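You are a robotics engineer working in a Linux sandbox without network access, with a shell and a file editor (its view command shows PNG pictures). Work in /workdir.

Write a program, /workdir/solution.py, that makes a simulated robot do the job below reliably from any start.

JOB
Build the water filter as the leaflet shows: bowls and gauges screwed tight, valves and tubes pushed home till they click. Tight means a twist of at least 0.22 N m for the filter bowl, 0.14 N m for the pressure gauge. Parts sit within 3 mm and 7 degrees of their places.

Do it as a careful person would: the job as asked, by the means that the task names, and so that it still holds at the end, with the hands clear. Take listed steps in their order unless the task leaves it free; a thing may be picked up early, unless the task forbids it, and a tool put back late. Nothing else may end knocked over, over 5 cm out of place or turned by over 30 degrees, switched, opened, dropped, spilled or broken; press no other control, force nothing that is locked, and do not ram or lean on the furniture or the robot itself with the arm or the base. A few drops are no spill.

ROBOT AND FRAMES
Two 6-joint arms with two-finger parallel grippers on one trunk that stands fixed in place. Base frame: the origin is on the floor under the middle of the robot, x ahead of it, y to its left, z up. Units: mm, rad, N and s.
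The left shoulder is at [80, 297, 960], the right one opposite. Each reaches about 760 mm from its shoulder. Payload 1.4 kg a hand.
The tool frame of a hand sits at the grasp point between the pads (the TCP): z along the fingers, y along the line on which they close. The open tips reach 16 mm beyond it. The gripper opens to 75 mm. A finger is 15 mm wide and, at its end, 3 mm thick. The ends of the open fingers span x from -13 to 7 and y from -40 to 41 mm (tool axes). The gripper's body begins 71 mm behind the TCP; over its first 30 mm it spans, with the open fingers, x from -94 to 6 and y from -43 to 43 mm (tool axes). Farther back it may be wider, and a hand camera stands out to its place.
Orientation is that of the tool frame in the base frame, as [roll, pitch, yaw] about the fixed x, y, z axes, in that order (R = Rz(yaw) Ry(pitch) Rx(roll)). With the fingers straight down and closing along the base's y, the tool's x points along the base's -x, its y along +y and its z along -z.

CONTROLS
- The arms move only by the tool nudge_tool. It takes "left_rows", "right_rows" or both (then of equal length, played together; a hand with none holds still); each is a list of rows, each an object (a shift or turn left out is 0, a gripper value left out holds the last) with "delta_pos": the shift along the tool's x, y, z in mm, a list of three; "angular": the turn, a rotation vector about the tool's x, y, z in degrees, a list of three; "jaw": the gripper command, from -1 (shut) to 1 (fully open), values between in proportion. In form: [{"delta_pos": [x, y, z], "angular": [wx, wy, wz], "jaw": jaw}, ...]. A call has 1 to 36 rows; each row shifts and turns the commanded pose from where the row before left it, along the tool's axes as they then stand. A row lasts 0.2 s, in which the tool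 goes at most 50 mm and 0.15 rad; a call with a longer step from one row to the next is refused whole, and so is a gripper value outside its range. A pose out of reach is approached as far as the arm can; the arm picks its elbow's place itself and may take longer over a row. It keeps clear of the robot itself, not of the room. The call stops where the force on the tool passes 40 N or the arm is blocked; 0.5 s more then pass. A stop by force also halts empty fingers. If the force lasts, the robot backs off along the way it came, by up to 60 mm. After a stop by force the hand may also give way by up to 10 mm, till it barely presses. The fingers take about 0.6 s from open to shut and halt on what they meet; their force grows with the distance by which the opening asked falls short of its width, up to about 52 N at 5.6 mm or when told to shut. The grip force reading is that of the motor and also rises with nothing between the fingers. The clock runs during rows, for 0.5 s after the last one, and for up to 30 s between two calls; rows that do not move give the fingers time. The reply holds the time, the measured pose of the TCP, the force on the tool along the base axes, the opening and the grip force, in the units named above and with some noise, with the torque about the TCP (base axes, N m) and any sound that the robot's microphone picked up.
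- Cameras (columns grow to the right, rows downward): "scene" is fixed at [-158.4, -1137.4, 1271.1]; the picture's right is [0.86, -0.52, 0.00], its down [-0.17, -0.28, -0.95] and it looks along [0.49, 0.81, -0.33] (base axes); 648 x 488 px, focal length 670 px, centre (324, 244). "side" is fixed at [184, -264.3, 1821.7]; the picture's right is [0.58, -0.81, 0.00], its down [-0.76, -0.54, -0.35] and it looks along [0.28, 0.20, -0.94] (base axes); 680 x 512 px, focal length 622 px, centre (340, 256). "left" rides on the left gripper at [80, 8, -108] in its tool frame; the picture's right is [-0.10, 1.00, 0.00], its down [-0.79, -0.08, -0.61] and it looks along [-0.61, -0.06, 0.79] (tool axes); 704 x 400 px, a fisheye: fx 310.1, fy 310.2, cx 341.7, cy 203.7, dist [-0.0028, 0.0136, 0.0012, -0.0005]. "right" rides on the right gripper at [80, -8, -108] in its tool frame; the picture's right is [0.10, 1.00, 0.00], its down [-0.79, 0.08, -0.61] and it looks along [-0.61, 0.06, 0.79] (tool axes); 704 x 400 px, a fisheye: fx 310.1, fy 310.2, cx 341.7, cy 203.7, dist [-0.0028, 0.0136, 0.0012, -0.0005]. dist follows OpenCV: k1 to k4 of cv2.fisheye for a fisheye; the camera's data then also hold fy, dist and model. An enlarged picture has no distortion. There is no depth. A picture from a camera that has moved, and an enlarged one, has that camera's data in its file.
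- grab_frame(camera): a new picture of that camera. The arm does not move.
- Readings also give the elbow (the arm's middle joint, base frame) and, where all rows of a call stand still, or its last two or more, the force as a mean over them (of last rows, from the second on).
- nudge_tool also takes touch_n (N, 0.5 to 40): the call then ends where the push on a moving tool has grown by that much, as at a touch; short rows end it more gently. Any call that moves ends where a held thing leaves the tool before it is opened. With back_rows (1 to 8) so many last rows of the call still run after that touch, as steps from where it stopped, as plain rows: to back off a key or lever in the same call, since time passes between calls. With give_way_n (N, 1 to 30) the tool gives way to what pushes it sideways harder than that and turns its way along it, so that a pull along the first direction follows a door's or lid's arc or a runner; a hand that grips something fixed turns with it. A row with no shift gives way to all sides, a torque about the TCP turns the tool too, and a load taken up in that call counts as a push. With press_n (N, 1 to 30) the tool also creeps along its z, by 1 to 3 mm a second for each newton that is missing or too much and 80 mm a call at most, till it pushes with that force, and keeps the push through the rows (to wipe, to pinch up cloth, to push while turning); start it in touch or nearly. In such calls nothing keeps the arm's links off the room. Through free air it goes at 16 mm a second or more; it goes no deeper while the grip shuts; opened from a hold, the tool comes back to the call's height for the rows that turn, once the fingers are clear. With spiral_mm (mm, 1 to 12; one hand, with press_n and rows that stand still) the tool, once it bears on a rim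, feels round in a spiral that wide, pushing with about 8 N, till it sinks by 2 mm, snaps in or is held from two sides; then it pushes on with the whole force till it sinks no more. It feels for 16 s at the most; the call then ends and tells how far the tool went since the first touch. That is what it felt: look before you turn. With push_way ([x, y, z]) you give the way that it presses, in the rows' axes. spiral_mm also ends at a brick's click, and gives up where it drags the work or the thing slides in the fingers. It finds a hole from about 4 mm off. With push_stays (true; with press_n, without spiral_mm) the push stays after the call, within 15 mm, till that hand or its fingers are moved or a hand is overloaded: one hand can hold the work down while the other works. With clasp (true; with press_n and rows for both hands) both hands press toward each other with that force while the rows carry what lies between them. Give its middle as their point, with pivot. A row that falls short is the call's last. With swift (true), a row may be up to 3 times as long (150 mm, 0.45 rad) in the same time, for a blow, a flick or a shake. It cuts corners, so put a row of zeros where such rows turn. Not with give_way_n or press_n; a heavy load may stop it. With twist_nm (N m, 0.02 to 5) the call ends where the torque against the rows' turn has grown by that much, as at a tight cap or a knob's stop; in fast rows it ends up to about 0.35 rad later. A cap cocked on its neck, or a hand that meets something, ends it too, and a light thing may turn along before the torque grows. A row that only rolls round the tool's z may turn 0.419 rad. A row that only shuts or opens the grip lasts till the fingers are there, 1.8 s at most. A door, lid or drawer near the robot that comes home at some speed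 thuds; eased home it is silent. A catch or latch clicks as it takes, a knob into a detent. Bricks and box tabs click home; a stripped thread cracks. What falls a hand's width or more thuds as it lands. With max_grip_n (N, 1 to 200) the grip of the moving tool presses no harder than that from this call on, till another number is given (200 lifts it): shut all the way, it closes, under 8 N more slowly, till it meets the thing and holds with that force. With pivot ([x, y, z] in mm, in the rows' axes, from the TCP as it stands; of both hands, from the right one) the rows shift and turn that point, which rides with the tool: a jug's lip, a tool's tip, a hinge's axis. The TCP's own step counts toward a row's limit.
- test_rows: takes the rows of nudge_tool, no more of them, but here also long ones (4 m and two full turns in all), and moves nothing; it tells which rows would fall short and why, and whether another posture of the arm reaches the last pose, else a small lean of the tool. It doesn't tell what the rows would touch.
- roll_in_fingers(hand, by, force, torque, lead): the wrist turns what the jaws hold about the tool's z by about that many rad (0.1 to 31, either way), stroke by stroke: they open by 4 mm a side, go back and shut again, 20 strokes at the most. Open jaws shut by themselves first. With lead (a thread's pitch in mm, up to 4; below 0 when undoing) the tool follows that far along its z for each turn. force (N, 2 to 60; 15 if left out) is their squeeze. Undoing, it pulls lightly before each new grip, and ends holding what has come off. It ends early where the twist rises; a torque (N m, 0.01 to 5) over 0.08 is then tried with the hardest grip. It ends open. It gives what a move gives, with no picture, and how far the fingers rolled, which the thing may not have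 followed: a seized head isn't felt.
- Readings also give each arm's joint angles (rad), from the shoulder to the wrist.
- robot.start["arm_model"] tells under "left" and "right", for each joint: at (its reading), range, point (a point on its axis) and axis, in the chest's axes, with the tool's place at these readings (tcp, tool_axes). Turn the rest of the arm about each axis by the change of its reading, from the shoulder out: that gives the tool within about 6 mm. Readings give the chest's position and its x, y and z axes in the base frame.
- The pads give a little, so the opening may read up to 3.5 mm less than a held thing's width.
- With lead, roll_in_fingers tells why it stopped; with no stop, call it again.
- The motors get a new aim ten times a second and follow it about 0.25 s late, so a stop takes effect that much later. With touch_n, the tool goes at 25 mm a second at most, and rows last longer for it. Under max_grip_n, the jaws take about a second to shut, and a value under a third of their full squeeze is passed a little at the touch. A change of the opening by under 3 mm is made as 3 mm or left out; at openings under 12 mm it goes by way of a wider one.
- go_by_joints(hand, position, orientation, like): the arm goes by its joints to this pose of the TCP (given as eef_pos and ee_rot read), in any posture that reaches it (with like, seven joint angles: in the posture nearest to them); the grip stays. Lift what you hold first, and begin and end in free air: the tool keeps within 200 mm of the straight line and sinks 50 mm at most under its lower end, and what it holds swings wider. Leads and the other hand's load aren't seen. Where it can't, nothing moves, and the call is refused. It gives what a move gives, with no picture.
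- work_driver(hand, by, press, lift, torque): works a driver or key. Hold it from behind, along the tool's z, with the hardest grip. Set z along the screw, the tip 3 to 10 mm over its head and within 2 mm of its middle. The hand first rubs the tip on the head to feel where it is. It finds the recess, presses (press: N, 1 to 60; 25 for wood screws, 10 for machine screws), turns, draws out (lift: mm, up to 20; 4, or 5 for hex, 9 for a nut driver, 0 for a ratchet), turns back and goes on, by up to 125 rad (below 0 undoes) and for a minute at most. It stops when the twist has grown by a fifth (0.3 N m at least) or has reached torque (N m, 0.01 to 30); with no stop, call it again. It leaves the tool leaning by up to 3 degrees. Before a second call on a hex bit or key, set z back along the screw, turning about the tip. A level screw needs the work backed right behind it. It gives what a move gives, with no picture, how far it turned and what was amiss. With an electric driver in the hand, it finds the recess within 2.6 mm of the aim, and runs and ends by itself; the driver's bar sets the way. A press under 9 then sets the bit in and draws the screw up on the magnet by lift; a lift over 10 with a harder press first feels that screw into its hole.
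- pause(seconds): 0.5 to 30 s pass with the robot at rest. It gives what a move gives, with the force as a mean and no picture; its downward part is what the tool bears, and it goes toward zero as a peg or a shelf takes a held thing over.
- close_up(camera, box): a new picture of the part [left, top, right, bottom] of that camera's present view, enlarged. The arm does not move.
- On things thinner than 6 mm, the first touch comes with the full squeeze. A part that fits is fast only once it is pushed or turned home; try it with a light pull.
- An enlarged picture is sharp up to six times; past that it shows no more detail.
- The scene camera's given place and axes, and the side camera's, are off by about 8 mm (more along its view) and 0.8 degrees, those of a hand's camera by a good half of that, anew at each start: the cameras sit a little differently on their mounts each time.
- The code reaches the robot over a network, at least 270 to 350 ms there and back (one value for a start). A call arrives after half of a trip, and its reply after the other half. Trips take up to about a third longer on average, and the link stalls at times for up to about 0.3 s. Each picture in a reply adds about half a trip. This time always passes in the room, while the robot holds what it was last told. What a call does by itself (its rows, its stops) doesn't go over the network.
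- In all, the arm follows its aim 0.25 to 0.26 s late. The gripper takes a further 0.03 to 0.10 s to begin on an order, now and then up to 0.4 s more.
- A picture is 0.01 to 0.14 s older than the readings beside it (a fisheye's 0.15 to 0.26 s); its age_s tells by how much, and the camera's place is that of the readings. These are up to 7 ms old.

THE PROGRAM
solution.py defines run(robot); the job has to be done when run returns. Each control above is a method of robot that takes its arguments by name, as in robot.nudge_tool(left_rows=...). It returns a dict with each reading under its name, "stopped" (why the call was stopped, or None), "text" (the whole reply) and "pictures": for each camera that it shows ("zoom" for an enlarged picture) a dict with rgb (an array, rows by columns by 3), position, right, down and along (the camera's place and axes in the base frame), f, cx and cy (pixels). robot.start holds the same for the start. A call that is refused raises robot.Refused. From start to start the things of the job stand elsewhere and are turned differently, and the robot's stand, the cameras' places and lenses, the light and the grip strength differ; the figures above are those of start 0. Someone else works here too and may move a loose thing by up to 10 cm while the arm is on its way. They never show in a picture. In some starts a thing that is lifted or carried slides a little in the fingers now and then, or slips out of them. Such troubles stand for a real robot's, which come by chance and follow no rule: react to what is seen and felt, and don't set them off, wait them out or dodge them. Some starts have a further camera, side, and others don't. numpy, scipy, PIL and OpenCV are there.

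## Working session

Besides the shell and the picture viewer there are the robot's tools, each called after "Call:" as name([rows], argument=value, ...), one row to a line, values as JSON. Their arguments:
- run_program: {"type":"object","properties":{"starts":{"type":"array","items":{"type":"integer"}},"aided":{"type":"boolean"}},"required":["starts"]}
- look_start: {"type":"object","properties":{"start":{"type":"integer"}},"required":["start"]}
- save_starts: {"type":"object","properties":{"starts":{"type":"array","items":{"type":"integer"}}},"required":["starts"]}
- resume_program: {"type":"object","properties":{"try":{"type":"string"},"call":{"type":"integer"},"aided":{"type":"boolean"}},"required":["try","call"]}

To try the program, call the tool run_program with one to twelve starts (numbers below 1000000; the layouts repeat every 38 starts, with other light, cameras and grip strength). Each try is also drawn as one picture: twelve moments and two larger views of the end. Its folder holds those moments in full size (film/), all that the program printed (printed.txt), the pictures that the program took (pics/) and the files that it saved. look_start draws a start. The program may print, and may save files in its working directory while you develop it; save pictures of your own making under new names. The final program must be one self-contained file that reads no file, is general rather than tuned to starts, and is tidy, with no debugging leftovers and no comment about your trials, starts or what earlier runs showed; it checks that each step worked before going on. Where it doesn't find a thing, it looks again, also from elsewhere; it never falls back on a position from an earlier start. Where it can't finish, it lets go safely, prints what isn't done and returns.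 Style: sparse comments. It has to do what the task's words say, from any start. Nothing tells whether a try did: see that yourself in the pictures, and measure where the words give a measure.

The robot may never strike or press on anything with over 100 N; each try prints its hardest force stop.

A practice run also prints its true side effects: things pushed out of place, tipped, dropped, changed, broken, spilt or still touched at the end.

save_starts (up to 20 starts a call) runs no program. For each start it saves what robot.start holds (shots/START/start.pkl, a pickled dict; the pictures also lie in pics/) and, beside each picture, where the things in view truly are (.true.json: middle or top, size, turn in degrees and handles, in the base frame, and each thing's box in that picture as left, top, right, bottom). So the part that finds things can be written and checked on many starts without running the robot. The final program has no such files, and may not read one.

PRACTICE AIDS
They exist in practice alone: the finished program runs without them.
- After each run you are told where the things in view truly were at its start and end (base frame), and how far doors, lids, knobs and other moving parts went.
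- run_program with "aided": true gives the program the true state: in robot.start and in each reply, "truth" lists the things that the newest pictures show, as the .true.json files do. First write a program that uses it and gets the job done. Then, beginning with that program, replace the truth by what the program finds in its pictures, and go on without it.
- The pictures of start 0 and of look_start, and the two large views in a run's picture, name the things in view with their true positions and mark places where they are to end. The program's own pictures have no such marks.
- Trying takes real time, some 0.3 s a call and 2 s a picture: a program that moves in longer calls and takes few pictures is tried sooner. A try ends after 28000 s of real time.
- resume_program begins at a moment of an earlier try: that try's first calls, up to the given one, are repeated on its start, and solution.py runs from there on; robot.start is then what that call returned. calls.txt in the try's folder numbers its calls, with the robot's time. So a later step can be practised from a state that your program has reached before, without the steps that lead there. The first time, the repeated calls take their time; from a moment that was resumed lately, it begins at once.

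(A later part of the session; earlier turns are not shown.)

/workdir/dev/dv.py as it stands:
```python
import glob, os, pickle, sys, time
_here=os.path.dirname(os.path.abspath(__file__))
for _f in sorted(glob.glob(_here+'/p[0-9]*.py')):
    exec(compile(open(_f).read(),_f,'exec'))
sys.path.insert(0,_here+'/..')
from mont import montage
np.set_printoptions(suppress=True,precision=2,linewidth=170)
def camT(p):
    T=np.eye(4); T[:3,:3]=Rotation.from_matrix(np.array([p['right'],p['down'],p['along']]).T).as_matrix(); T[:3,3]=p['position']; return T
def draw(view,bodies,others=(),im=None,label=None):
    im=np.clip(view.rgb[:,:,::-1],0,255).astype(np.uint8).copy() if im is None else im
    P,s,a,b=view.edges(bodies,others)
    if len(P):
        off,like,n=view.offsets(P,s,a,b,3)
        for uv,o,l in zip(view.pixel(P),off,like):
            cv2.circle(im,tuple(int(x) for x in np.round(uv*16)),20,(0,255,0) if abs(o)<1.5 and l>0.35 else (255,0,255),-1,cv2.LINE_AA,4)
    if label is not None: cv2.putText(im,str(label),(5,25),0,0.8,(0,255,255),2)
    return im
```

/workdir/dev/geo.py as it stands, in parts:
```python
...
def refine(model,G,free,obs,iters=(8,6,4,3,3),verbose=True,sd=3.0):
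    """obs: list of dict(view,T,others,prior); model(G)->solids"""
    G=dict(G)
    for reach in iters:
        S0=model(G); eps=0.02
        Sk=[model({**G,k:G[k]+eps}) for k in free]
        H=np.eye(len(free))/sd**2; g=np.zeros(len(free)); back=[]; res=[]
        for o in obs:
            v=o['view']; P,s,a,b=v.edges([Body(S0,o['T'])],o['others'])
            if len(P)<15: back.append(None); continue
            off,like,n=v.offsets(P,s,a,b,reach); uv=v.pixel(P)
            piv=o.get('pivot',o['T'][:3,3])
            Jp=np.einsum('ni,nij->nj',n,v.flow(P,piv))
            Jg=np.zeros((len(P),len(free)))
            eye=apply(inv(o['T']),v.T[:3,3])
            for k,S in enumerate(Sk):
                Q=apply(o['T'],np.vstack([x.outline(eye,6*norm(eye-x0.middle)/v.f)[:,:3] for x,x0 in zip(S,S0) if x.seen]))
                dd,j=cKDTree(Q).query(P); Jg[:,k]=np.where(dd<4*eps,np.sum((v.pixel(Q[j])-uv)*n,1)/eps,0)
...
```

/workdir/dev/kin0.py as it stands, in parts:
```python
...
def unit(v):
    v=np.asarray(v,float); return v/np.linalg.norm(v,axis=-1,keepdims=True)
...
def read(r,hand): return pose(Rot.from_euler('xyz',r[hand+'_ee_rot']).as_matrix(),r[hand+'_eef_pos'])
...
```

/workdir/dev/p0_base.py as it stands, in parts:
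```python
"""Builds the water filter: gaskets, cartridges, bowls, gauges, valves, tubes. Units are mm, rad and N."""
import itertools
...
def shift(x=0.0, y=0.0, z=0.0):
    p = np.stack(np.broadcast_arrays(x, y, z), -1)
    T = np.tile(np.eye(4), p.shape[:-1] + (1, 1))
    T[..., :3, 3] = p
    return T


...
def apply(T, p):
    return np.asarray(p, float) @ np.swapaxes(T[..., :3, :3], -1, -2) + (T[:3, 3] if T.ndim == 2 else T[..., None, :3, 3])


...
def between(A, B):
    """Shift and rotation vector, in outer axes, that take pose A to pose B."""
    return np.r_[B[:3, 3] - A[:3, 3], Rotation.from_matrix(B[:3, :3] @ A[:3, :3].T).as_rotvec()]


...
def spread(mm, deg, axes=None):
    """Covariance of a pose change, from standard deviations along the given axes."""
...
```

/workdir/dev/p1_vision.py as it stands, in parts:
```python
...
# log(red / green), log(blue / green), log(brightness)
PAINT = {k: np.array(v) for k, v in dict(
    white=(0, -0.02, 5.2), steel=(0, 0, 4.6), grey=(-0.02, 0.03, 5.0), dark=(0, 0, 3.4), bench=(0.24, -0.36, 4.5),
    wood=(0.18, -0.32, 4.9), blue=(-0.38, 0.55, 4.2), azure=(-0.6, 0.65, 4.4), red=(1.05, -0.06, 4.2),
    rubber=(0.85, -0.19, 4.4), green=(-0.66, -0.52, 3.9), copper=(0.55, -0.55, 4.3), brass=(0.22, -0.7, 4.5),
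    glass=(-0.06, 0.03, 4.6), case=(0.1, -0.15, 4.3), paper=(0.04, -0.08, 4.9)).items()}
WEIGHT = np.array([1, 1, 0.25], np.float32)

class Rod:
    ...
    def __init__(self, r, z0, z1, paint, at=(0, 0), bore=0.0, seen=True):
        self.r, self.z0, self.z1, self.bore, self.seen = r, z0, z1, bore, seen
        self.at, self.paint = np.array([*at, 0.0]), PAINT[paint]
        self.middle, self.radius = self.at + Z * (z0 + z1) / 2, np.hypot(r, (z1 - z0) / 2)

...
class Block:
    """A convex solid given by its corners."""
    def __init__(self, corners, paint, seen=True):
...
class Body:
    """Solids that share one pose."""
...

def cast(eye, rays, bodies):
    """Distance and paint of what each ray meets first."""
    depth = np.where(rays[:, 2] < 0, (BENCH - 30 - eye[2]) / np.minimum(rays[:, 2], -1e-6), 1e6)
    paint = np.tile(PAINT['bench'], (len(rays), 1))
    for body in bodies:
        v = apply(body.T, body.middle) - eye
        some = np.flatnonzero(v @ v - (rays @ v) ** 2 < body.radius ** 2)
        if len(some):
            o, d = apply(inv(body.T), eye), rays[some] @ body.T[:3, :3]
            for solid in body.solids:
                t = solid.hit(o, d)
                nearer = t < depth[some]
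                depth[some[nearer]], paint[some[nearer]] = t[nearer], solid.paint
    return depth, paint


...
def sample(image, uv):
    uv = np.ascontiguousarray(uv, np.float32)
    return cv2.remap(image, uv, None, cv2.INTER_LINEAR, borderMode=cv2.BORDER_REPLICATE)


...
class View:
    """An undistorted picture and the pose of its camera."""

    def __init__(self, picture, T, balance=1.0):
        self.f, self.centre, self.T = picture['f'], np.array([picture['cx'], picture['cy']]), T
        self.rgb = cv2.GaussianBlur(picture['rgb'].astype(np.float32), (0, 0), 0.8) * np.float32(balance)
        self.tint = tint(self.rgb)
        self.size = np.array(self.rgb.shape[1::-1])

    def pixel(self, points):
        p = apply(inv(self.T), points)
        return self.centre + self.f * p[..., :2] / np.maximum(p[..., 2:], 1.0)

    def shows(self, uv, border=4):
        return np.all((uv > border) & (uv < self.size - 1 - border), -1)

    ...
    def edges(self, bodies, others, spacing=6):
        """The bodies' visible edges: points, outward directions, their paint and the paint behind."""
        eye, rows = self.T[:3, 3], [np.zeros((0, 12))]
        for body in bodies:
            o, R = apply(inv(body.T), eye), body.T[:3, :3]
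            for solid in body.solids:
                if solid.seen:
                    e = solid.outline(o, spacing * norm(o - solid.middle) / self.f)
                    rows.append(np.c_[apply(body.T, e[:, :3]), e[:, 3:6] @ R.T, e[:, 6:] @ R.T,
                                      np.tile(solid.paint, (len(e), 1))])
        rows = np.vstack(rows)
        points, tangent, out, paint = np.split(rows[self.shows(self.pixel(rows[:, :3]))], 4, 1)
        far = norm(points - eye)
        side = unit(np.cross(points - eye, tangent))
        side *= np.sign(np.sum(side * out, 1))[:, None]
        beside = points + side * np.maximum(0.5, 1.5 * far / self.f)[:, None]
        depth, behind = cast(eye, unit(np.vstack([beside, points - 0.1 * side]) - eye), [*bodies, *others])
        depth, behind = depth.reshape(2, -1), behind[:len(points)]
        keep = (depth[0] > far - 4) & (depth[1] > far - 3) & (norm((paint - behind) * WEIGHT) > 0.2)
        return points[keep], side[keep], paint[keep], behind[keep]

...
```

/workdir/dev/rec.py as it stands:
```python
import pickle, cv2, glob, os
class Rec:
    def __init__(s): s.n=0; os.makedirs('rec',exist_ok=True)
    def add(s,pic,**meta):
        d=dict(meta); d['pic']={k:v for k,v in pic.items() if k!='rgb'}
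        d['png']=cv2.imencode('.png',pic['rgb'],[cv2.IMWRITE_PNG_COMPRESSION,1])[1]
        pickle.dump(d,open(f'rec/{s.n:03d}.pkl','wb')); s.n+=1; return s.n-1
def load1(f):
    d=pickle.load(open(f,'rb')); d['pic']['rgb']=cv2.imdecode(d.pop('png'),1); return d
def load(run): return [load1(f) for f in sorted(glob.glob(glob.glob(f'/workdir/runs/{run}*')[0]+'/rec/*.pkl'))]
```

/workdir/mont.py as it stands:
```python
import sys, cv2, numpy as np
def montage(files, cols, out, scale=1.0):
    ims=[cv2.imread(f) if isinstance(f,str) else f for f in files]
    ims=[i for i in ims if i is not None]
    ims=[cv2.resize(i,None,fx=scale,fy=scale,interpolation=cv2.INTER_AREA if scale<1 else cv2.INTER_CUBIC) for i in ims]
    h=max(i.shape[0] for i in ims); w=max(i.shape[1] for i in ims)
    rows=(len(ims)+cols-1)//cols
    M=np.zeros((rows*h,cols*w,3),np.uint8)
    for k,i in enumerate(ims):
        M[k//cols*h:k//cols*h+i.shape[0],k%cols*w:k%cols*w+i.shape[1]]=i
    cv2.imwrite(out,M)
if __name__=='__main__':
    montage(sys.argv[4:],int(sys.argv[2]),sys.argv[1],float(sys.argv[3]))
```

View /tmp/m.png

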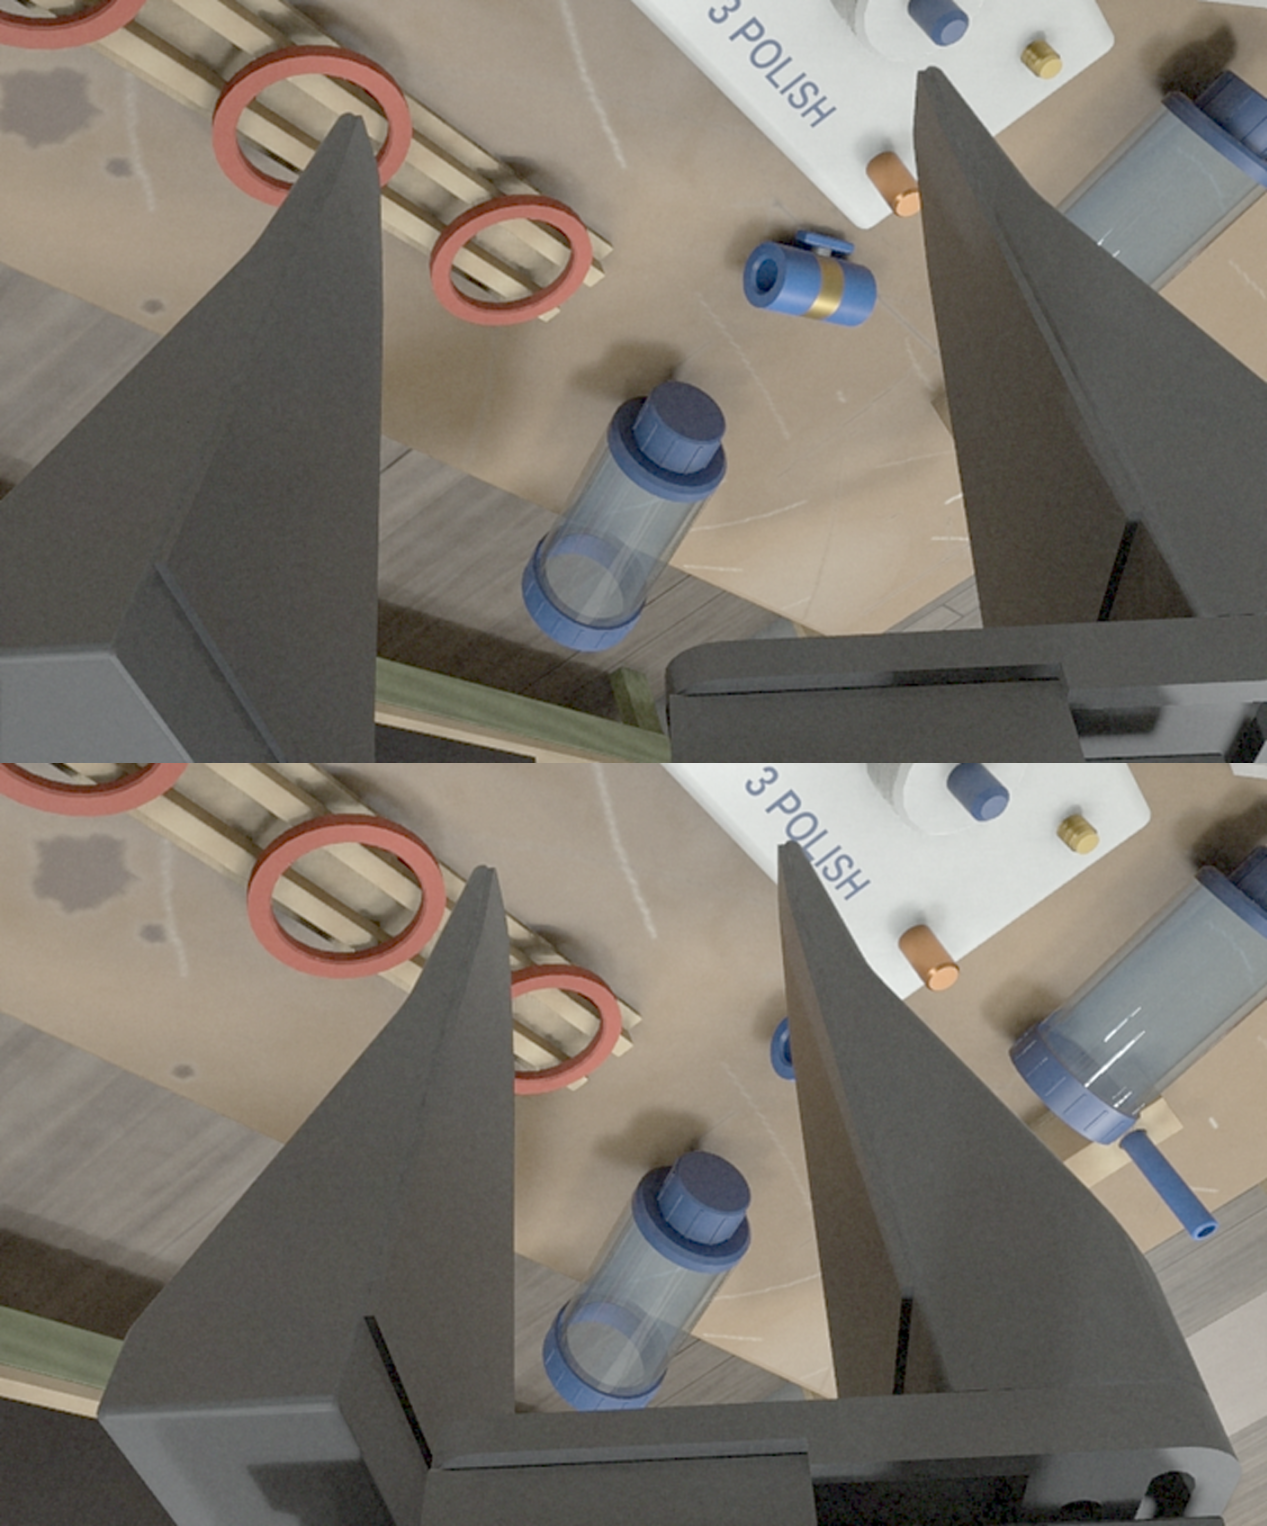

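```bash
cd /workdir/dev; python3 - <<'EOF'
s=open('geo.py').read()
s=s.replace("""        S0=model(G); eps=0.02
        Sk=[model({**G,k:G[k]+eps}) for k in free]
""","""        eps=0.02
""").replace("""        for o in obs:
            v=o['view'];""","""        for o in obs:
            kw=o.get('kw',{}); S0=model(G,**kw); Sk=[model({**G,k:G[k]+eps},**kw) for k in free]
            v=o['view'];""")
open('geo.py','w').write(s)
EOF
cat > f2.py <<'EOF'
from geo import *
import rec
def mount(s):
    along=unit([-80,-8*s,104.0]); right=unit([-0.0985*s,1,0]); right=unit(right-along*(right@along))
    T=shift(80,8*s,-108); T[:3,:3]=np.c_[right,np.cross(along,right),along]; return T
print(mount(1).round(4))
G=dict(zt=16,xt=-8,t0=2.5,zk=-8,xk=-28,tk=7,zr=-55,xr=-66,tr=24,xf=6.5,xft=6.0,i0=0,ik=0,ir=1.5)
def model(g,gap):
    g=type('G',(),g); S=[]
    for s in (1,-1):
        def sec(z,xb,xf,i,t): return [(xf,s*(gap/2+i),z),(xf,s*(gap/2+t),z),(xb,s*(gap/2+i),z),(xb,s*(gap/2+i+2),z)]
        a,b,c=sec(g.zt,g.xt,g.xft,g.i0,g.t0),sec(g.zk,g.xk,g.xf,g.ik,g.tk),sec(g.zr,g.xr,g.xf,g.ir,g.tr)
        S+=[Block(a+b,'dark'),Block(b+c,'dark')]
    return S+[box((-94,6),(-55,55),(-100,-58),'dark',False)]
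obs=[]
for run in ('006_start38','006_start40','006_start42'):
    for i,e in enumerate(rec.load(run)):
        if e['tag']=='finger' and e['r'][e['hand']+'_finger_gap']>30:
            s=1 if e['hand']=='left' else -1; gap=e['r'][e['hand']+'_finger_gap']
            v=View(e['pic'],mount(s)); pr=spread(4,0.5)
            F=v.fit([Body(model(G,gap),np.eye(4))],[],v.T[:3,3],pr)
            obs.append(dict(view=v,T=F.change,others=[],prior=spread(0.5,0.02),kw=dict(gap=gap),pivot=v.T[:3,3],name=(run,e['hand'],gap)))
free=[k for k in G if k not in('zt','xf','zr','ik')]
G=refine(model,G,free,obs,iters=(20,15,10,10,8,6,4,4,3,3,3))
for o in obs: print(o['name'],between(o['view'].T,inv(o['T'])@o['view'].T)/[1,1,1,DEG,DEG,DEG])
montage([draw(o['view'],[Body(model(G,**o['kw']),o['T'])])[250:] for o in obs[::3]],2,'/tmp/m.png',1)
EOF
python3 f2.py
```

```text
[[  -0.1    -0.79   -0.61   80.  ]
 [   1.     -0.08   -0.06    8.  ]
 [   0.     -0.61    0.79 -108.  ]
 [   0.      0.      0.      1.  ]]
20 med 1.15 in 0.44
15 med 0.67 in 0.63
10 med 0.62 in 0.68
10 med 0.51 in 0.71
8 med 0.48 in 0.73
6 med 0.43 in 0.76
4 med 0.38 in 0.82
4 med 0.35 in 0.81
3 med 0.32 in 0.84
3 med 0.26 in 0.84
3 med 0.25 in 0.84
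{'xt': (-6.32, 0.55), 't0': (2.85, 0.14), 'zk': (-10.97, 0.35), 'xk': (-27.26, 0.52), 'tk': (7.05, 0.14), 'xr': (-70.57, 2.64), 'tr': (25.0, 0.17), 'xft': (6.07, 0.22), 'i0': (-0.14, 0.08), 'ir': (3.02, 0.42)}
('006_start38', 'left', 38.1) [ 0.41  4.99 -0.01 -0.15  0.01 -0.13]
('006_start38', 'left', 75.0) [ 2.    0.56  0.32  0.01  0.05 -0.03]
('006_start38', 'right', 38.1) [ 0.27 -1.96 -0.03 -0.06 -0.03  0.18]
('006_start38', 'right', 75.0) [ 0.39 -2.59 -3.98 -0.05  0.01  0.2 ]
('006_start40', 'left', 38.1) [-7.04  2.17 -2.43 -0.06 -0.21 -0.07]
('006_start40', 'left', 75.0) [-6.13  0.47 -3.35 -0.11 -0.19  0.05]
('006_start40', 'right', 38.1) [ 5.29 -9.33  0.68  0.26  0.15  0.22]
('006_start40', 'right', 75.0) [ 3.82  7.62  2.48 -0.21  0.17 -0.24]
('006_start42', 'left', 38.0) [ 4.68 -0.32  0.35  0.04  0.34 -0.07]
('006_start42', 'left', 74.9) [ 5.39 -0.24 -0.45 -0.02  0.23 -0.04]
('006_start42', 'right', 38.0) [-6.31  0.72  5.6   0.06 -0.04 -0.45]
('006_start42', 'right', 74.9) [-5.81  0.87  4.49  0.09  0.11 -0.2 ]
```

View /tmp/m.png

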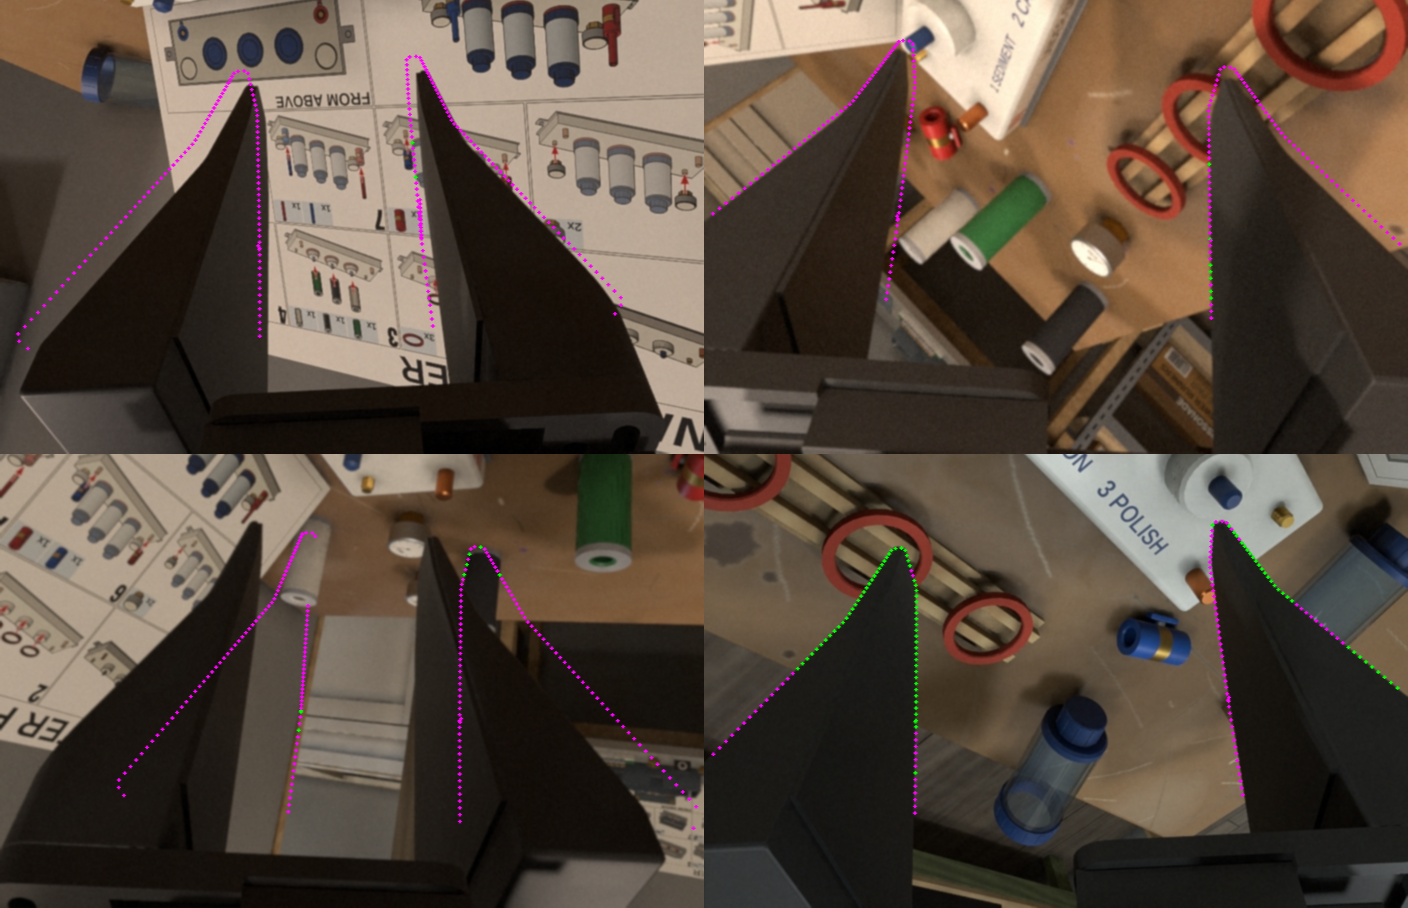

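```bash
cd /workdir/dev; cat > c1.py <<'EOF'
from dv import *
import rec, json
cams=pickle.load(open('cams006.pkl','rb'))
for run in ('006_start38','006_start40','006_start42'):
    log=rec.load(run); M=shift(*log[0]['M'][:2],740)
    for hand in ('left','right'):
        pts=dict(white=[(-48,y,29) for y in range(-120,121,20)],bench=[(-90,y,0) for y in range(-120,121,20)],rub=[(-175,y,18) for y in (-88,0,88)],noz=[(8,y,58) for y in (-80,0,80)],cop=[(-33,y,42) for y in(-148,148)],brass=[(29,y,35) for y in(-148,148)])
        acc={k:[] for k in pts}
        for i,e in enumerate(log):
            if e['tag']=='man' and e['hand']==hand:
                v=View(e['pic'],cams[run,i])
                for k,p in pts.items():
                    uv=v.pixel(apply(M,p)); ok=v.shows(uv)&(uv[:,1]<470)
                    if ok.any(): acc[k].append(np.median(sample(v.tint,uv[ok][None])[0],0))
        w=np.median(acc['white'],0)
        print(run,hand,'white',w,np.std(acc['white'],0),' '.join(f'{k} {np.median(a,0)-w} ±{np.std(a,0)[:2]}' for k,a in acc.items() if k!='white'))
ims=[]
for s in range(12):
    d=pickle.load(open(f'../shots/{s}/start.pkl','rb'))
    ims+=[d['pictures'][h]['rgb'][:,:,::-1] for h in ('left','right')]
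montage(ims,6,'/tmp/m.png',0.4)
EOF
python3 c1.py
```

```text
006_start38 left white [ 0.08 -0.1   5.36] [0.   0.   0.07] bench [ 0.2  -0.22 -0.66] ±[0.02 0.04] rub [ 0.81 -0.16 -0.84] ±[0.01 0.01] noz [-0.2   0.41 -1.23] ±[0.04 0.04] cop [ 0.56 -0.57 -1.15] ±[0.06 0.08] brass [ 0.2  -0.61 -0.63] ±[0.01 0.03]
006_start38 right white [ 0.09 -0.12  5.43] [0.01 0.01 0.05] bench [ 0.21 -0.26 -0.7 ] ±[0.01 0.02] rub [ 0.83 -0.17 -0.83] ±[0.03 0.02] noz [-0.21  0.41 -1.  ] ±[0.04 0.03] cop [ 0.5  -0.52 -0.8 ] ±[0.04 0.06] brass [ 0.19 -0.6  -0.56] ±[0.03 0.06]
006_start40 left white [ 0.06 -0.11  5.12] [0.   0.   0.06] bench [ 0.19 -0.21 -0.73] ±[0.01 0.04] rub [ 0.83 -0.16 -0.89] ±[0.01 0.02] noz [-0.22  0.43 -1.15] ±[0.04 0.04] cop [ 0.54 -0.64 -1.17] ±[0.04 0.06] brass [ 0.21 -0.62 -0.65] ±[0.02 0.05]
006_start40 right white [ 0.08 -0.12  5.07] [0.   0.   0.05] bench [ 0.2  -0.24 -0.78] ±[0.01 0.02] rub [ 0.84 -0.19 -0.86] ±[0.02 0.02] noz [-0.2   0.41 -1.  ] ±[0.04 0.04] cop [ 0.51 -0.56 -0.93] ±[0.05 0.09] brass [ 0.2  -0.62 -0.62] ±[0.02 0.04]
006_start42 left white [-0.03 -0.03  5.28] [0.   0.   0.05] bench [ 0.18 -0.2  -0.68] ±[0.02 0.04] rub [ 0.8  -0.15 -0.93] ±[0.02 0.01] noz [-0.22  0.41 -1.23] ±[0.03 0.03] cop [ 0.57 -0.61 -1.17] ±[0.06 0.07] brass [ 0.21 -0.61 -0.63] ±[0.01 0.04]
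006_start42 right white [ 0.01 -0.06  5.15] [0.  0.  0.1] bench [ 0.2  -0.23 -0.69] ±[0.01 0.02] rub [ 0.84 -0.18 -0.85] ±[0.01 0.01] noz [-0.21  0.41 -0.92] ±[0.04 0.04] cop [ 0.53 -0.53 -0.87] ±[0.04 0.06] brass [ 0.22 -0.64 -0.69] ±[0.01 0.03]
```

View /tmp/m.png

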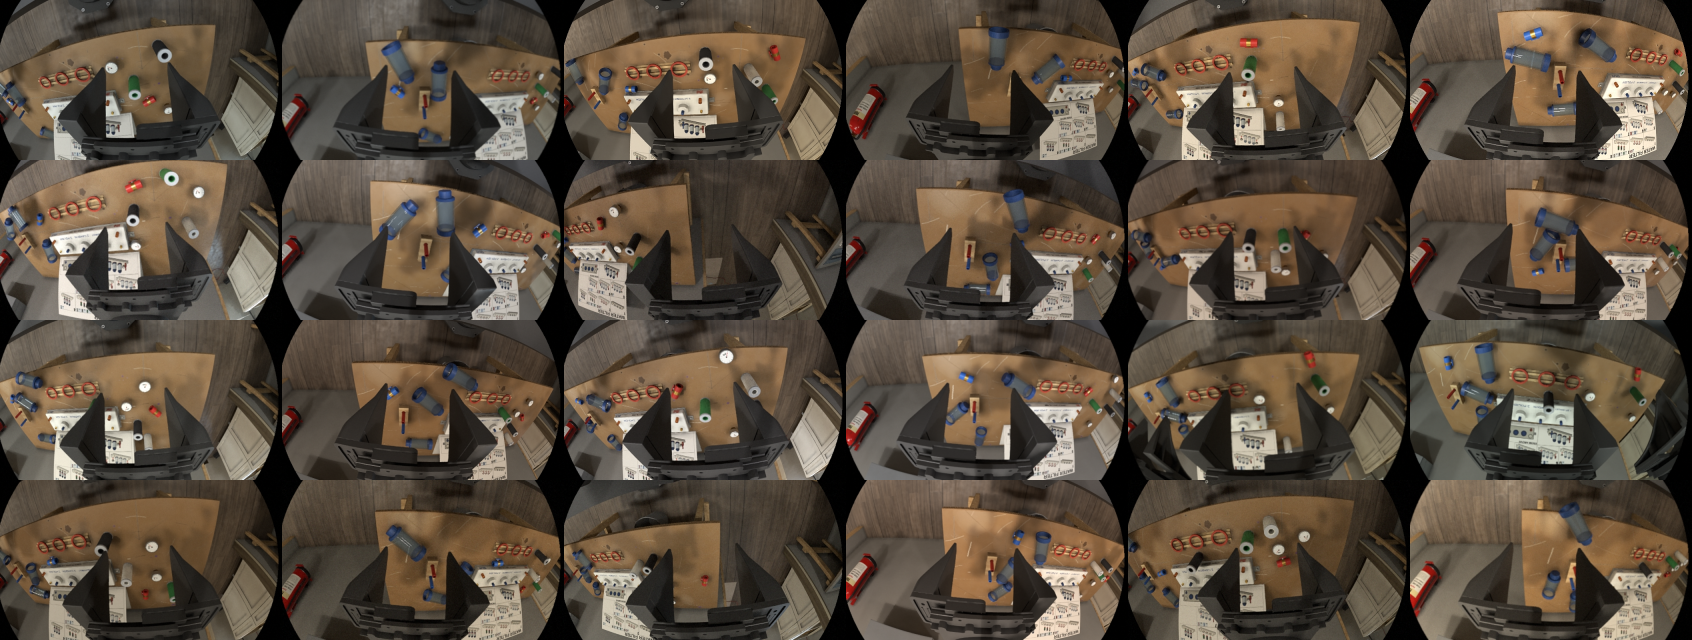

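```bash
cd /workdir/dev; python3 - <<'EOF'
s=open('p1_vision.py').read()
a=s.index("PAINT = {"); b=s.index("WEIGHT =")
s=s[:a]+'''PAINT = {k: np.array(v) for k, v in dict(
    white=(0, 0, 5.25), steel=(0, 0.02, 4.6), grey=(-0.02, 0.05, 5.0), dark=(0, 0, 3.5), bench=(0.2, -0.23, 4.55),
    wood=(0.16, -0.27, 4.9), blue=(-0.3, 0.48, 4.2), azure=(-0.55, 0.62, 4.4), red=(1.05, -0.02, 4.2),
    rubber=(0.82, -0.17, 4.4), green=(-0.66, -0.48, 3.9), copper=(0.53, -0.57, 4.25), brass=(0.2, -0.61, 4.6),
    glass=(-0.06, 0.06, 4.6), case=(0.13, -0.15, 4.3), paper=(0.03, -0.05, 4.9), any=(0.1, -0.11, 4.8)).items()}
'''+s[b:]
s=s.replace("def cast(eye, rays, bodies):","def cast(eye, rays, bodies, ground):").replace("np.tile(PAINT['bench'], (len(rays), 1))","np.tile(PAINT[ground], (len(rays), 1))")
s=s.replace("def __init__(self, picture, T, balance=1.0):","def __init__(self, picture, T, balance=1.0, ground='bench'):\n        self.ground = ground")
s=s.replace("depth, behind = cast(eye, unit(np.vstack([beside, points - 0.1 * side]) - eye), [*bodies, *others])","rays = unit(np.vstack([beside, points - 0.1 * side]) - eye)\n        depth, behind = cast(eye, rays, [*bodies, *others], self.ground)")
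open('p1_vision.py','w').write(s)
EOF
cat > wb.py <<'EOF'
from dv import *
cams=pickle.load(open('cams006.pkl','rb'))
def balances(run,log):
    M=shift(*log[0]['M'][:2],740); out={}
    for hand in ('left','right'):
        acc=[]
        for i,e in enumerate(log):
            if e['tag']=='man' and e['hand']==hand:
                v=View(e['pic'],cams[run,i]); uv=v.pixel(apply(M,[(-48,y,29) for y in range(-120,121,20)])); ok=v.shows(uv)&(uv[:,1]<470)
                if ok.any(): acc.append(np.median(sample(v.rgb,uv[ok][None])[0],0))
        out[hand]=182/np.median(acc,0)
    return out
EOF
python3 - <<'EOF'
s=open('/workdir/dev/f2.py').read()
s=s.replace("import rec","import rec, wb").replace("    for i,e in enumerate(rec.load(run)):","    log=rec.load(run); B=wb.balances(run,log)\n    for i,e in enumerate(log):").replace("View(e['pic'],mount(s))","View(e['pic'],mount(s),B[e['hand']],'any')")
s=s.replace("zk=-8,xk=-28,tk=7,zr=-55,xr=-66,tr=24","zk=-10,xk=-27,tk=7,zr=-55,xr=-70,tr=25").replace("'finger_gap']>30","'finger_gap']>10").replace("_finger_gap']>30","_finger_gap']>10")
open('/workdir/dev/f2.py','w').write(s)
EOF
python3 f2.py | tail -22
```

```text
3 med 0.29 in 0.86
3 med 0.27 in 0.86
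3 med 0.26 in 0.86
{'xt': (-5.83, 0.25), 't0': (2.61, 0.05), 'zk': (-10.49, 0.15), 'xk': (-25.78, 0.22), 'tk': (7.2, 0.06), 'xr': (-73.92, 1.54), 'tr': (25.46, 0.06), 'xft': (6.53, 0.09), 'i0': (-0.13, 0.03), 'ir': (4.68, 0.22)}
('006_start38', 'left', 38.1) [ 4.12  3.26  1.5  -0.07 -0.01 -0.1 ]
('006_start38', 'left', 15.0) [ 1.77  2.63  4.63  0.01  0.14 -0.37]
('006_start38', 'left', 75.0) [ 4.49  3.53  0.89 -0.03  0.02  0.01]
('006_start38', 'right', 38.1) [ 0.54 -0.67  1.11  0.48  0.05  0.17]
('006_start38', 'right', 15.0) [-1.02 -0.09  2.85  0.68  0.21  0.22]
('006_start38', 'right', 75.0) [ 0.53 -1.3  -0.03  0.43  0.24 -0.09]
('006_start40', 'left', 38.1) [-6.04  1.02 -0.89  0.04 -0.13 -0.13]
('006_start40', 'left', 14.9) [-7.95  0.47  3.    0.1  -0.17 -0.37]
('006_start40', 'left', 75.0) [-5.72  1.33 -1.56  0.12 -0.16 -0.1 ]
('006_start40', 'right', 38.1) [ 1.81  1.08  4.68 -0.45  0.1  -0.06]
('006_start40', 'right', 14.9) [ 0.57  1.34  6.05 -0.43  0.13  0.15]
('006_start40', 'right', 75.0) [10.88  4.63 -9.13 -0.2   0.08 -0.18]
('006_start42', 'left', 38.0) [ 5.33 -0.09  0.65  0.17  0.17 -0.07]
('006_start42', 'left', 15.1) [ 4.72 -0.37  1.56  0.09  0.14 -0.11]
('006_start42', 'left', 74.9) [ 6.05  0.2  -0.04  0.21  0.    0.01]
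('006_start42', 'right', 38.0) [-4.99  1.27  3.39 -0.22  0.04  0.13]
('006_start42', 'right', 15.1) [-5.04  1.55  4.1  -0.22 -0.15  0.29]
('006_start42', 'right', 74.9) [-4.29  0.99  2.86 -0.29 -0.2   0.1 ]
```

View /tmp/m.png

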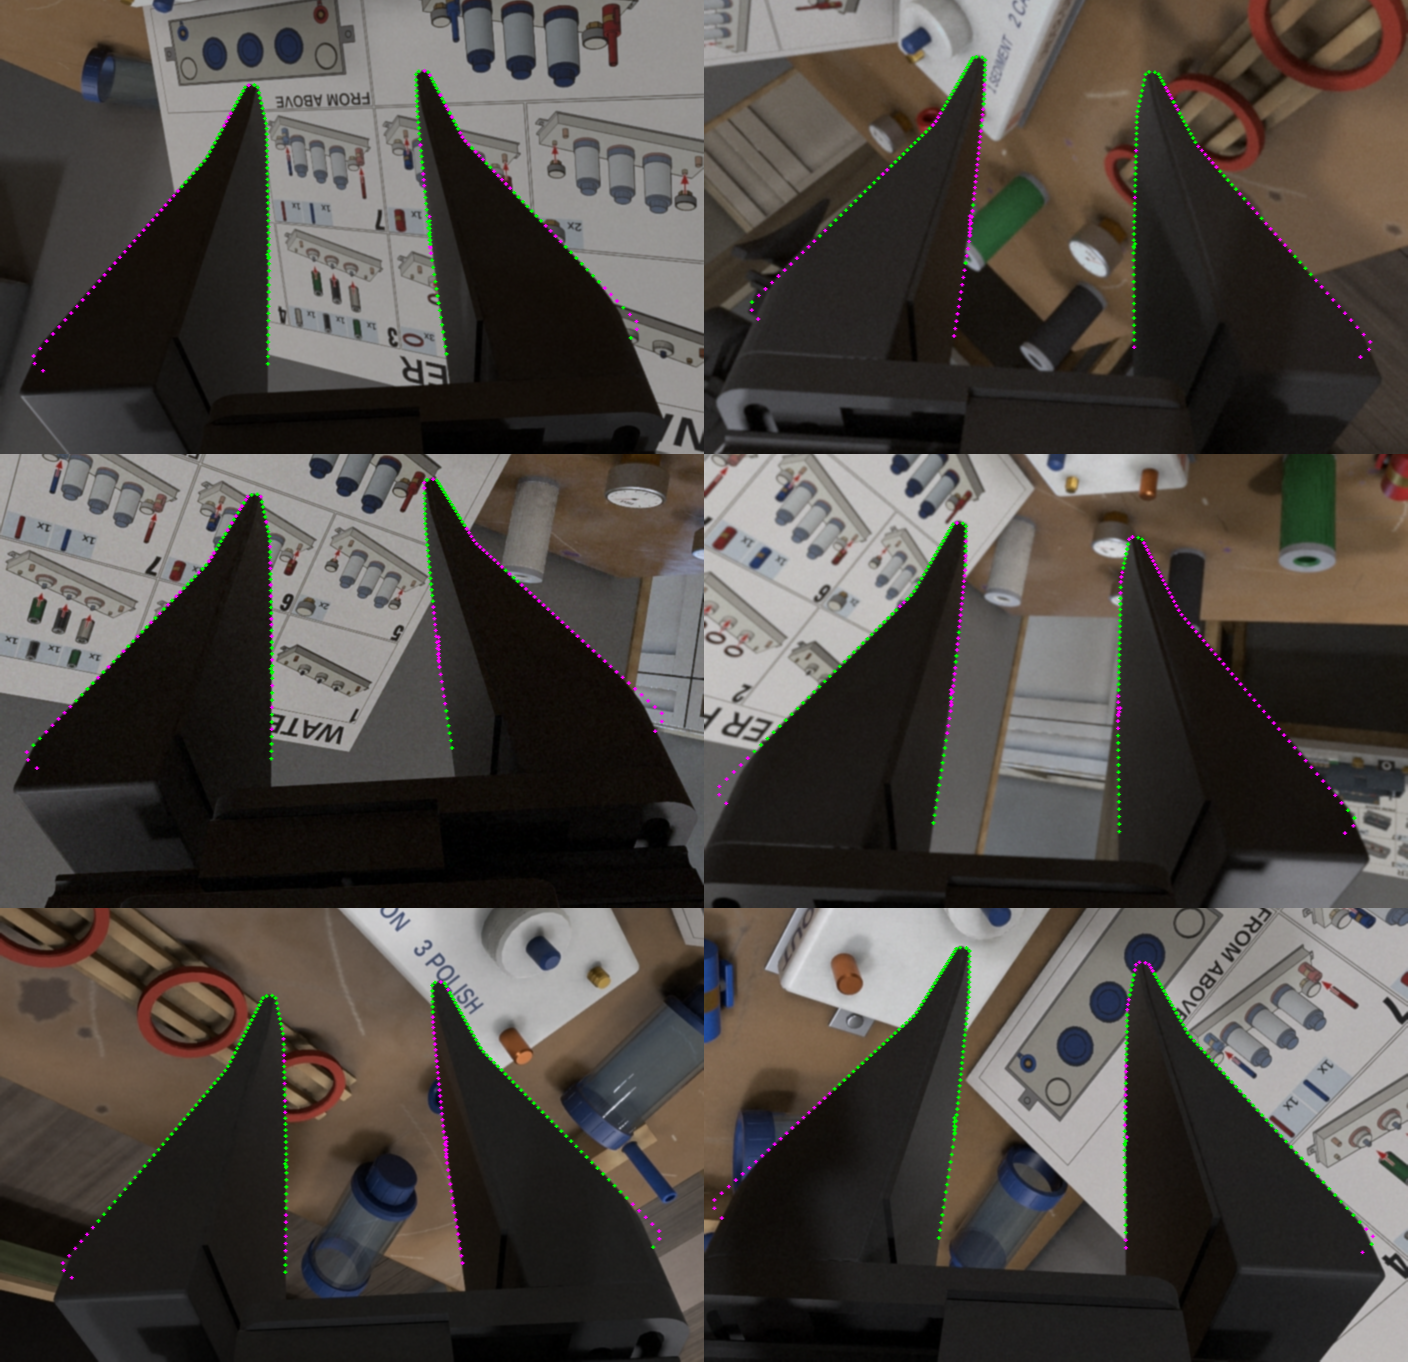

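```bash
cd /workdir/dev; cat > g3.py <<'EOF'
from geo import *
import rec, wb
def cart(g,paint):
    g=type('G',(),g); return [Rod(17.5,0,g.c0,'grey'),Rod(g.r,g.c0,g.c1,paint),Rod(17.5,g.c1,85,'grey'),Rod(g.ri,84,85.1,paint)]
def gauge(g):
    g=type('G',(),g); return [Rod(g.hr,0,g.z0,'brass',seen=False),Rod(20,g.z0,g.z1,'case',seen=False),Rod(g.fr,g.z1-1,34,'white')]
def valve(g,paint):
    g=type('G',(),g); return [Rod(g.r,0,g.b0,paint),Rod(g.r,g.b0,g.b1,'brass'),Rod(g.r,g.b1,48,paint),box((g.x0,g.x1),(-g.w,g.w),(g.l0,g.l1),paint)]
def tube(g,paint):
    g=type('G',(),g); return [Rod(g.r,g.z0,75,paint),box((-g.w,g.w),(-60,60),(-4,g.z0),'wood',False)]
def bowl(g):
    g=type('G',(),g); return [Rod(28,0,g.z0,'blue',bore=g.bore),Rod(g.r,g.z0,g.z1,'glass'),Rod(g.rc,g.z1,g.z2,'blue'),Rod(g.rk,g.z2,127,'blue')]
MOD={'cartridge':(cart,dict(c0=3,c1=82,r=17.3,ri=9.5)),'gauge':(gauge,dict(hr=11,z0=14,z1=33.9,fr=19)),'valve':(valve,dict(r=13,b0=19,b1=29,x0=-21,x1=-17,w=3,l0=7,l1=31)),
 'tube':(tube,dict(r=6.35,z0=20,w=16)),'bowl':(bowl,dict(z0=18,bore=22,r=25.5,z1=104,rc=26.5,z2=110,rk=17))}
FREE={'cartridge':['c0','c1','r','ri'],'gauge':['fr'],'valve':['r','b0','b1','x0','x1','w','l0','l1'],'tube':['r','z0'],'bowl':['z0','bore','r','z1','rc','z2','rk']}
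PT={'sediment':'paper','carbon':'dark','polishing':'green','inlet':'red','outlet':'azure'}
obs={k:[] for k in MOD}
for run in ('006_start38','006_start40','006_start42'):
    log=rec.load(run); B=wb.balances(run,log)
    for i,e in enumerate(log):
        if 'thing' not in e: continue
        t=e['thing']; a,kind=t['name'].split(); fn,G=MOD[kind]; kw=dict(paint=PT[a]) if a in PT else {}
        v=View(e['pic'],wb.cams[run,i],B[e['hand']]); S=fn(G,**kw); c=np.array(t['centre']); h=t['size'][2]
        if t['tilt']<10: Ts=[shift(*c)@shift(z=-h/2)]
        elif kind=='bowl': Ts=[shift(*c)@rz((t['yaw']+k)*DEG)@ry(90*DEG)@shift(z=-h/2) for k in (0,180,90,-90)]
        else: Ts=[shift(c[0],c[1],753)@rz((t['yaw']+k)*DEG)@ry(90*DEG)@rz(r*DEG)@shift(z=-h/2) for k in (0,180,90,-90) for r in (115,-115)]
        Fs=[v.fit([Body(S,T)],[],c,spread(4,[2,2,2] if t['tilt']<10 else [3,3,5])) for T in Ts]; k=int(np.argmax([F.count for F in Fs])); F=Fs[k]; T=F.change@Ts[k]
        print(run[-2:],i,t['name'],k,round(F.share,2),apply(T,[0,0,h/2])-c,T[:3,2],T[:3,0] if kind=='valve' else '',t['yaw'] if t['tilt']>10 else '')
        if F.share>0.4: obs[kind].append(dict(view=v,T=T,others=[],prior=spread(1,0.3),kw=kw,pivot=c))
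ims=[]
for kind,(fn,G) in MOD.items():
    G=refine(fn,G,FREE[kind],obs[kind],iters=(10,8,6,4,4,3,3,3),verbose=False)
    col={}
    for o in obs[kind]:
        P,s,a,b=o['view'].edges([Body(fn(G,**o['kw']),o['T'])],[]); t=sample(o['view'].tint,o['view'].pixel(P-1.2*s)[None])[0]
        for n,p in PAINT.items():
            m=(a==p).all(1)
            if m.any(): col.setdefault(n,[]).append(t[m])
    print('   ',{n:(np.median(np.vstack(x),0).round(2).tolist(),np.std(np.vstack(x),0).round(2).tolist()) for n,x in col.items()})
    for o in obs[kind][1::max(1,len(obs[kind])//3)][:3 if kind in('valve','bowl') else 2]:
        im=draw(o['view'],[Body(fn(G,**o['kw']),o['T'])]); u=np.clip(o['view'].pixel(o['pivot']).astype(int),220,484); ims.append(im[u[1]-220:u[1]+220,u[0]-220:u[0]+220])
montage(ims,4,'/tmp/m.png',0.9)
EOF
python3 g3.py > /tmp/o.txt; grep -E "valve|bowl" /tmp/o.txt | awk 'NR%2==0' | cut -c1-130; grep -E "cartr|gauge|tube" /tmp/o.txt | awk 'NR%4==0' | cut -c1-100; tail -10 /tmp/o.txt
```

```text
38 27 inlet valve 0 0.0 [0. 0. 2.] [-0.88 -0.47  0.  ] [ 0.43 -0.8   0.42] -152.0
38 51 filter bowl 0 0.43 [ 1.9  -5.12 -0.22] [ 0.91  0.41 -0.03]  25.0
38 53 filter bowl 0 0.41 [ 3.03 -0.53 -2.39] [-1.   -0.09 -0.  ]  -175.0
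38 57 outlet valve 7 0.5 [ 8.35 -5.63 -1.65] [ 0.73  0.69 -0.04] [ 0.62 -0.63  0.48] 135.0
38 59 outlet valve 4 0.56 [  2.66 -11.2   -5.19] [-0.7  -0.71 -0.04] [ 0.63 -0.65  0.42] 135.0
40 25 inlet valve 4 0.68 [-2.97  0.67 -1.1 ] [0.15 0.99 0.05] [-0.85  0.11  0.51] -9.0
40 49 filter bowl 0 0.46 [ 0.22  1.29 -2.5 ] [ 0.48  0.88 -0.03]  61.0
40 51 filter bowl 0 0.39 [ 2.4  -1.83 -2.63] [-0.27 -0.96 -0.01]  -105.0
40 53 filter bowl 0 0.48 [ 2.42  1.49 -5.24] [ 0.12 -0.99  0.01]  -82.0
40 57 outlet valve 4 0.62 [-5.22 -6.14 -5.48] [-0.32  0.95  0.04] [-0.85 -0.3   0.42] 19.0
40 59 outlet valve 4 0.7 [-1.27 -4.59 -1.62] [-0.34  0.94  0.03] [-0.81 -0.31  0.51] 19.0
42 27 inlet valve 4 0.77 [1.53 4.24 0.29] [ 0.92 -0.4   0.04] [0.33 0.81 0.49] -114.0
42 51 filter bowl 0 0.47 [-0.15 -0.58 -1.64] [ 0.88  0.47 -0.01]  29.0
42 53 filter bowl 0 0.09 [ 0.16 -0.68  0.35] [ 0.96  0.28 -0.  ]  15.0
42 57 outlet valve 0 0.0 [0. 0. 2.] [0.93 0.37 0.  ] [-0.34  0.84  0.42] 22.0
42 59 outlet valve 0 0.0 [0. 0. 2.] [0.93 0.37 0.  ] [-0.34  0.84  0.42] 22.0
38 21 carbon cartridge 0 0.45 [-2.98  1.39  2.5 ] [ 0.03 -0.    1.  ]  
38 25 pressure gauge 0 0.0 [0. 0. 0.] [0. 0. 1.]  
38 56 inlet tube 0 0.95 [ 4.11 -4.22 -1.78] [0.   0.01 1.  ]  
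40 19 carbon cartridge 0 0.55 [-0.34  0.41  5.44] [-0.   -0.01  1.  ]  
40 23 pressure gauge 0 0.79 [-4.8   3.88  6.52] [ 0.02 -0.01  1.  ]  
40 56 inlet tube 0 0.94 [ 1.86 -0.11 -2.58] [-0.  0.  1.]  
42 19 sediment cartridge 0 0.94 [-3.78  4.2   2.22] [-0.01 -0.01  1.  ]  
42 23 polishing cartridge 0 0.6 [-0.97 -0.96  2.56] [-0.05 -0.03  1.  ]  
42 30 pressure gauge 0 0.86 [-2.73  4.25  3.96] [-0.01  0.03  1.  ]  
42 61 outlet tube 0 0.96 [-0.2  -2.87 -0.22] [0. 0. 1.]  
{'c0': (5.75, 0.05), 'c1': (79.95, 0.04), 'r': (17.52, 0.01), 'ri': (8.74, 0.01)}
    {'grey': ([-0.009999999776482582, 0.029999999329447746, 4.659999847412109], [0.07000000029802322, 0.09000000357627869, 0.41999998688697815]), 'paper': ([0.03999999910593033, -0.05000000074505806, 4.650000095367432], [0.029999999329447746, 0.05000000074505806, 0.20000000298023224]), 'dark': ([0.009999999776482582, 0.029999999329447746, 3.609999895095825], [0.03999999910593033, 0.05000000074505806, 0.4000000059604645]), 'green': ([-0.6000000238418579, -0.4699999988079071, 3.990000009536743], [0.20000000298023224, 0.12999999523162842, 0.3799999952316284])}
{'fr': (19.16, 0.03)}
    {'white': ([-0.009999999776482582, 0.029999999329447746, 4.849999904632568], [0.019999999552965164, 0.029999999329447746, 0.3400000035762787])}
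{'r': (13.0, 0.01), 'b0': (18.27, 0.03), 'b1': (29.62, 0.04), 'x0': (-20.5, 0.04), 'x1': (-17.11, 0.05), 'w': (3.38, 0.08), 'l0': (10.06, 0.08), 'l1': (33.82, 0.22)}
    {'azure': ([-0.4099999964237213, 0.5899999737739563, 4.369999885559082], [0.23000000417232513, 0.23999999463558197, 0.3100000023841858]), 'brass': ([0.30000001192092896, -0.6499999761581421, 4.090000152587891], [0.27000001072883606, 0.3499999940395355, 0.3700000047683716]), 'red': ([1.0499999523162842, -0.17000000178813934, 4.03000020980835], [0.2800000011920929, 0.15000000596046448, 0.25])}
{'r': (6.19, 0.02), 'z0': (20.02, 0.24)}
    {'red': ([1.0, -0.27000001072883606, 3.9100000858306885], [0.1899999976158142, 0.10999999940395355, 0.2800000011920929]), 'azure': ([-0.2199999988079071, 0.47999998927116394, 4.190000057220459], [0.41999998688697815, 0.18000000715255737, 0.2800000011920929])}
{'z0': (16.02, 0.06), 'bore': (22.25, 0.07), 'r': (25.85, 0.06), 'z1': (102.86, 0.07), 'rc': (26.07, 0.05), 'z2': (107.88, 0.1), 'rk': (16.92, 0.06)}
    {'blue': ([-0.1899999976158142, 0.4300000071525574, 4.079999923706055], [0.1599999964237213, 0.1599999964237213, 0.3700000047683716]), 'glass': ([0.07000000029802322, 0.0, 4.230000019073486], [0.11999999731779099, 0.18000000715255737, 0.18000000715255737])}
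```

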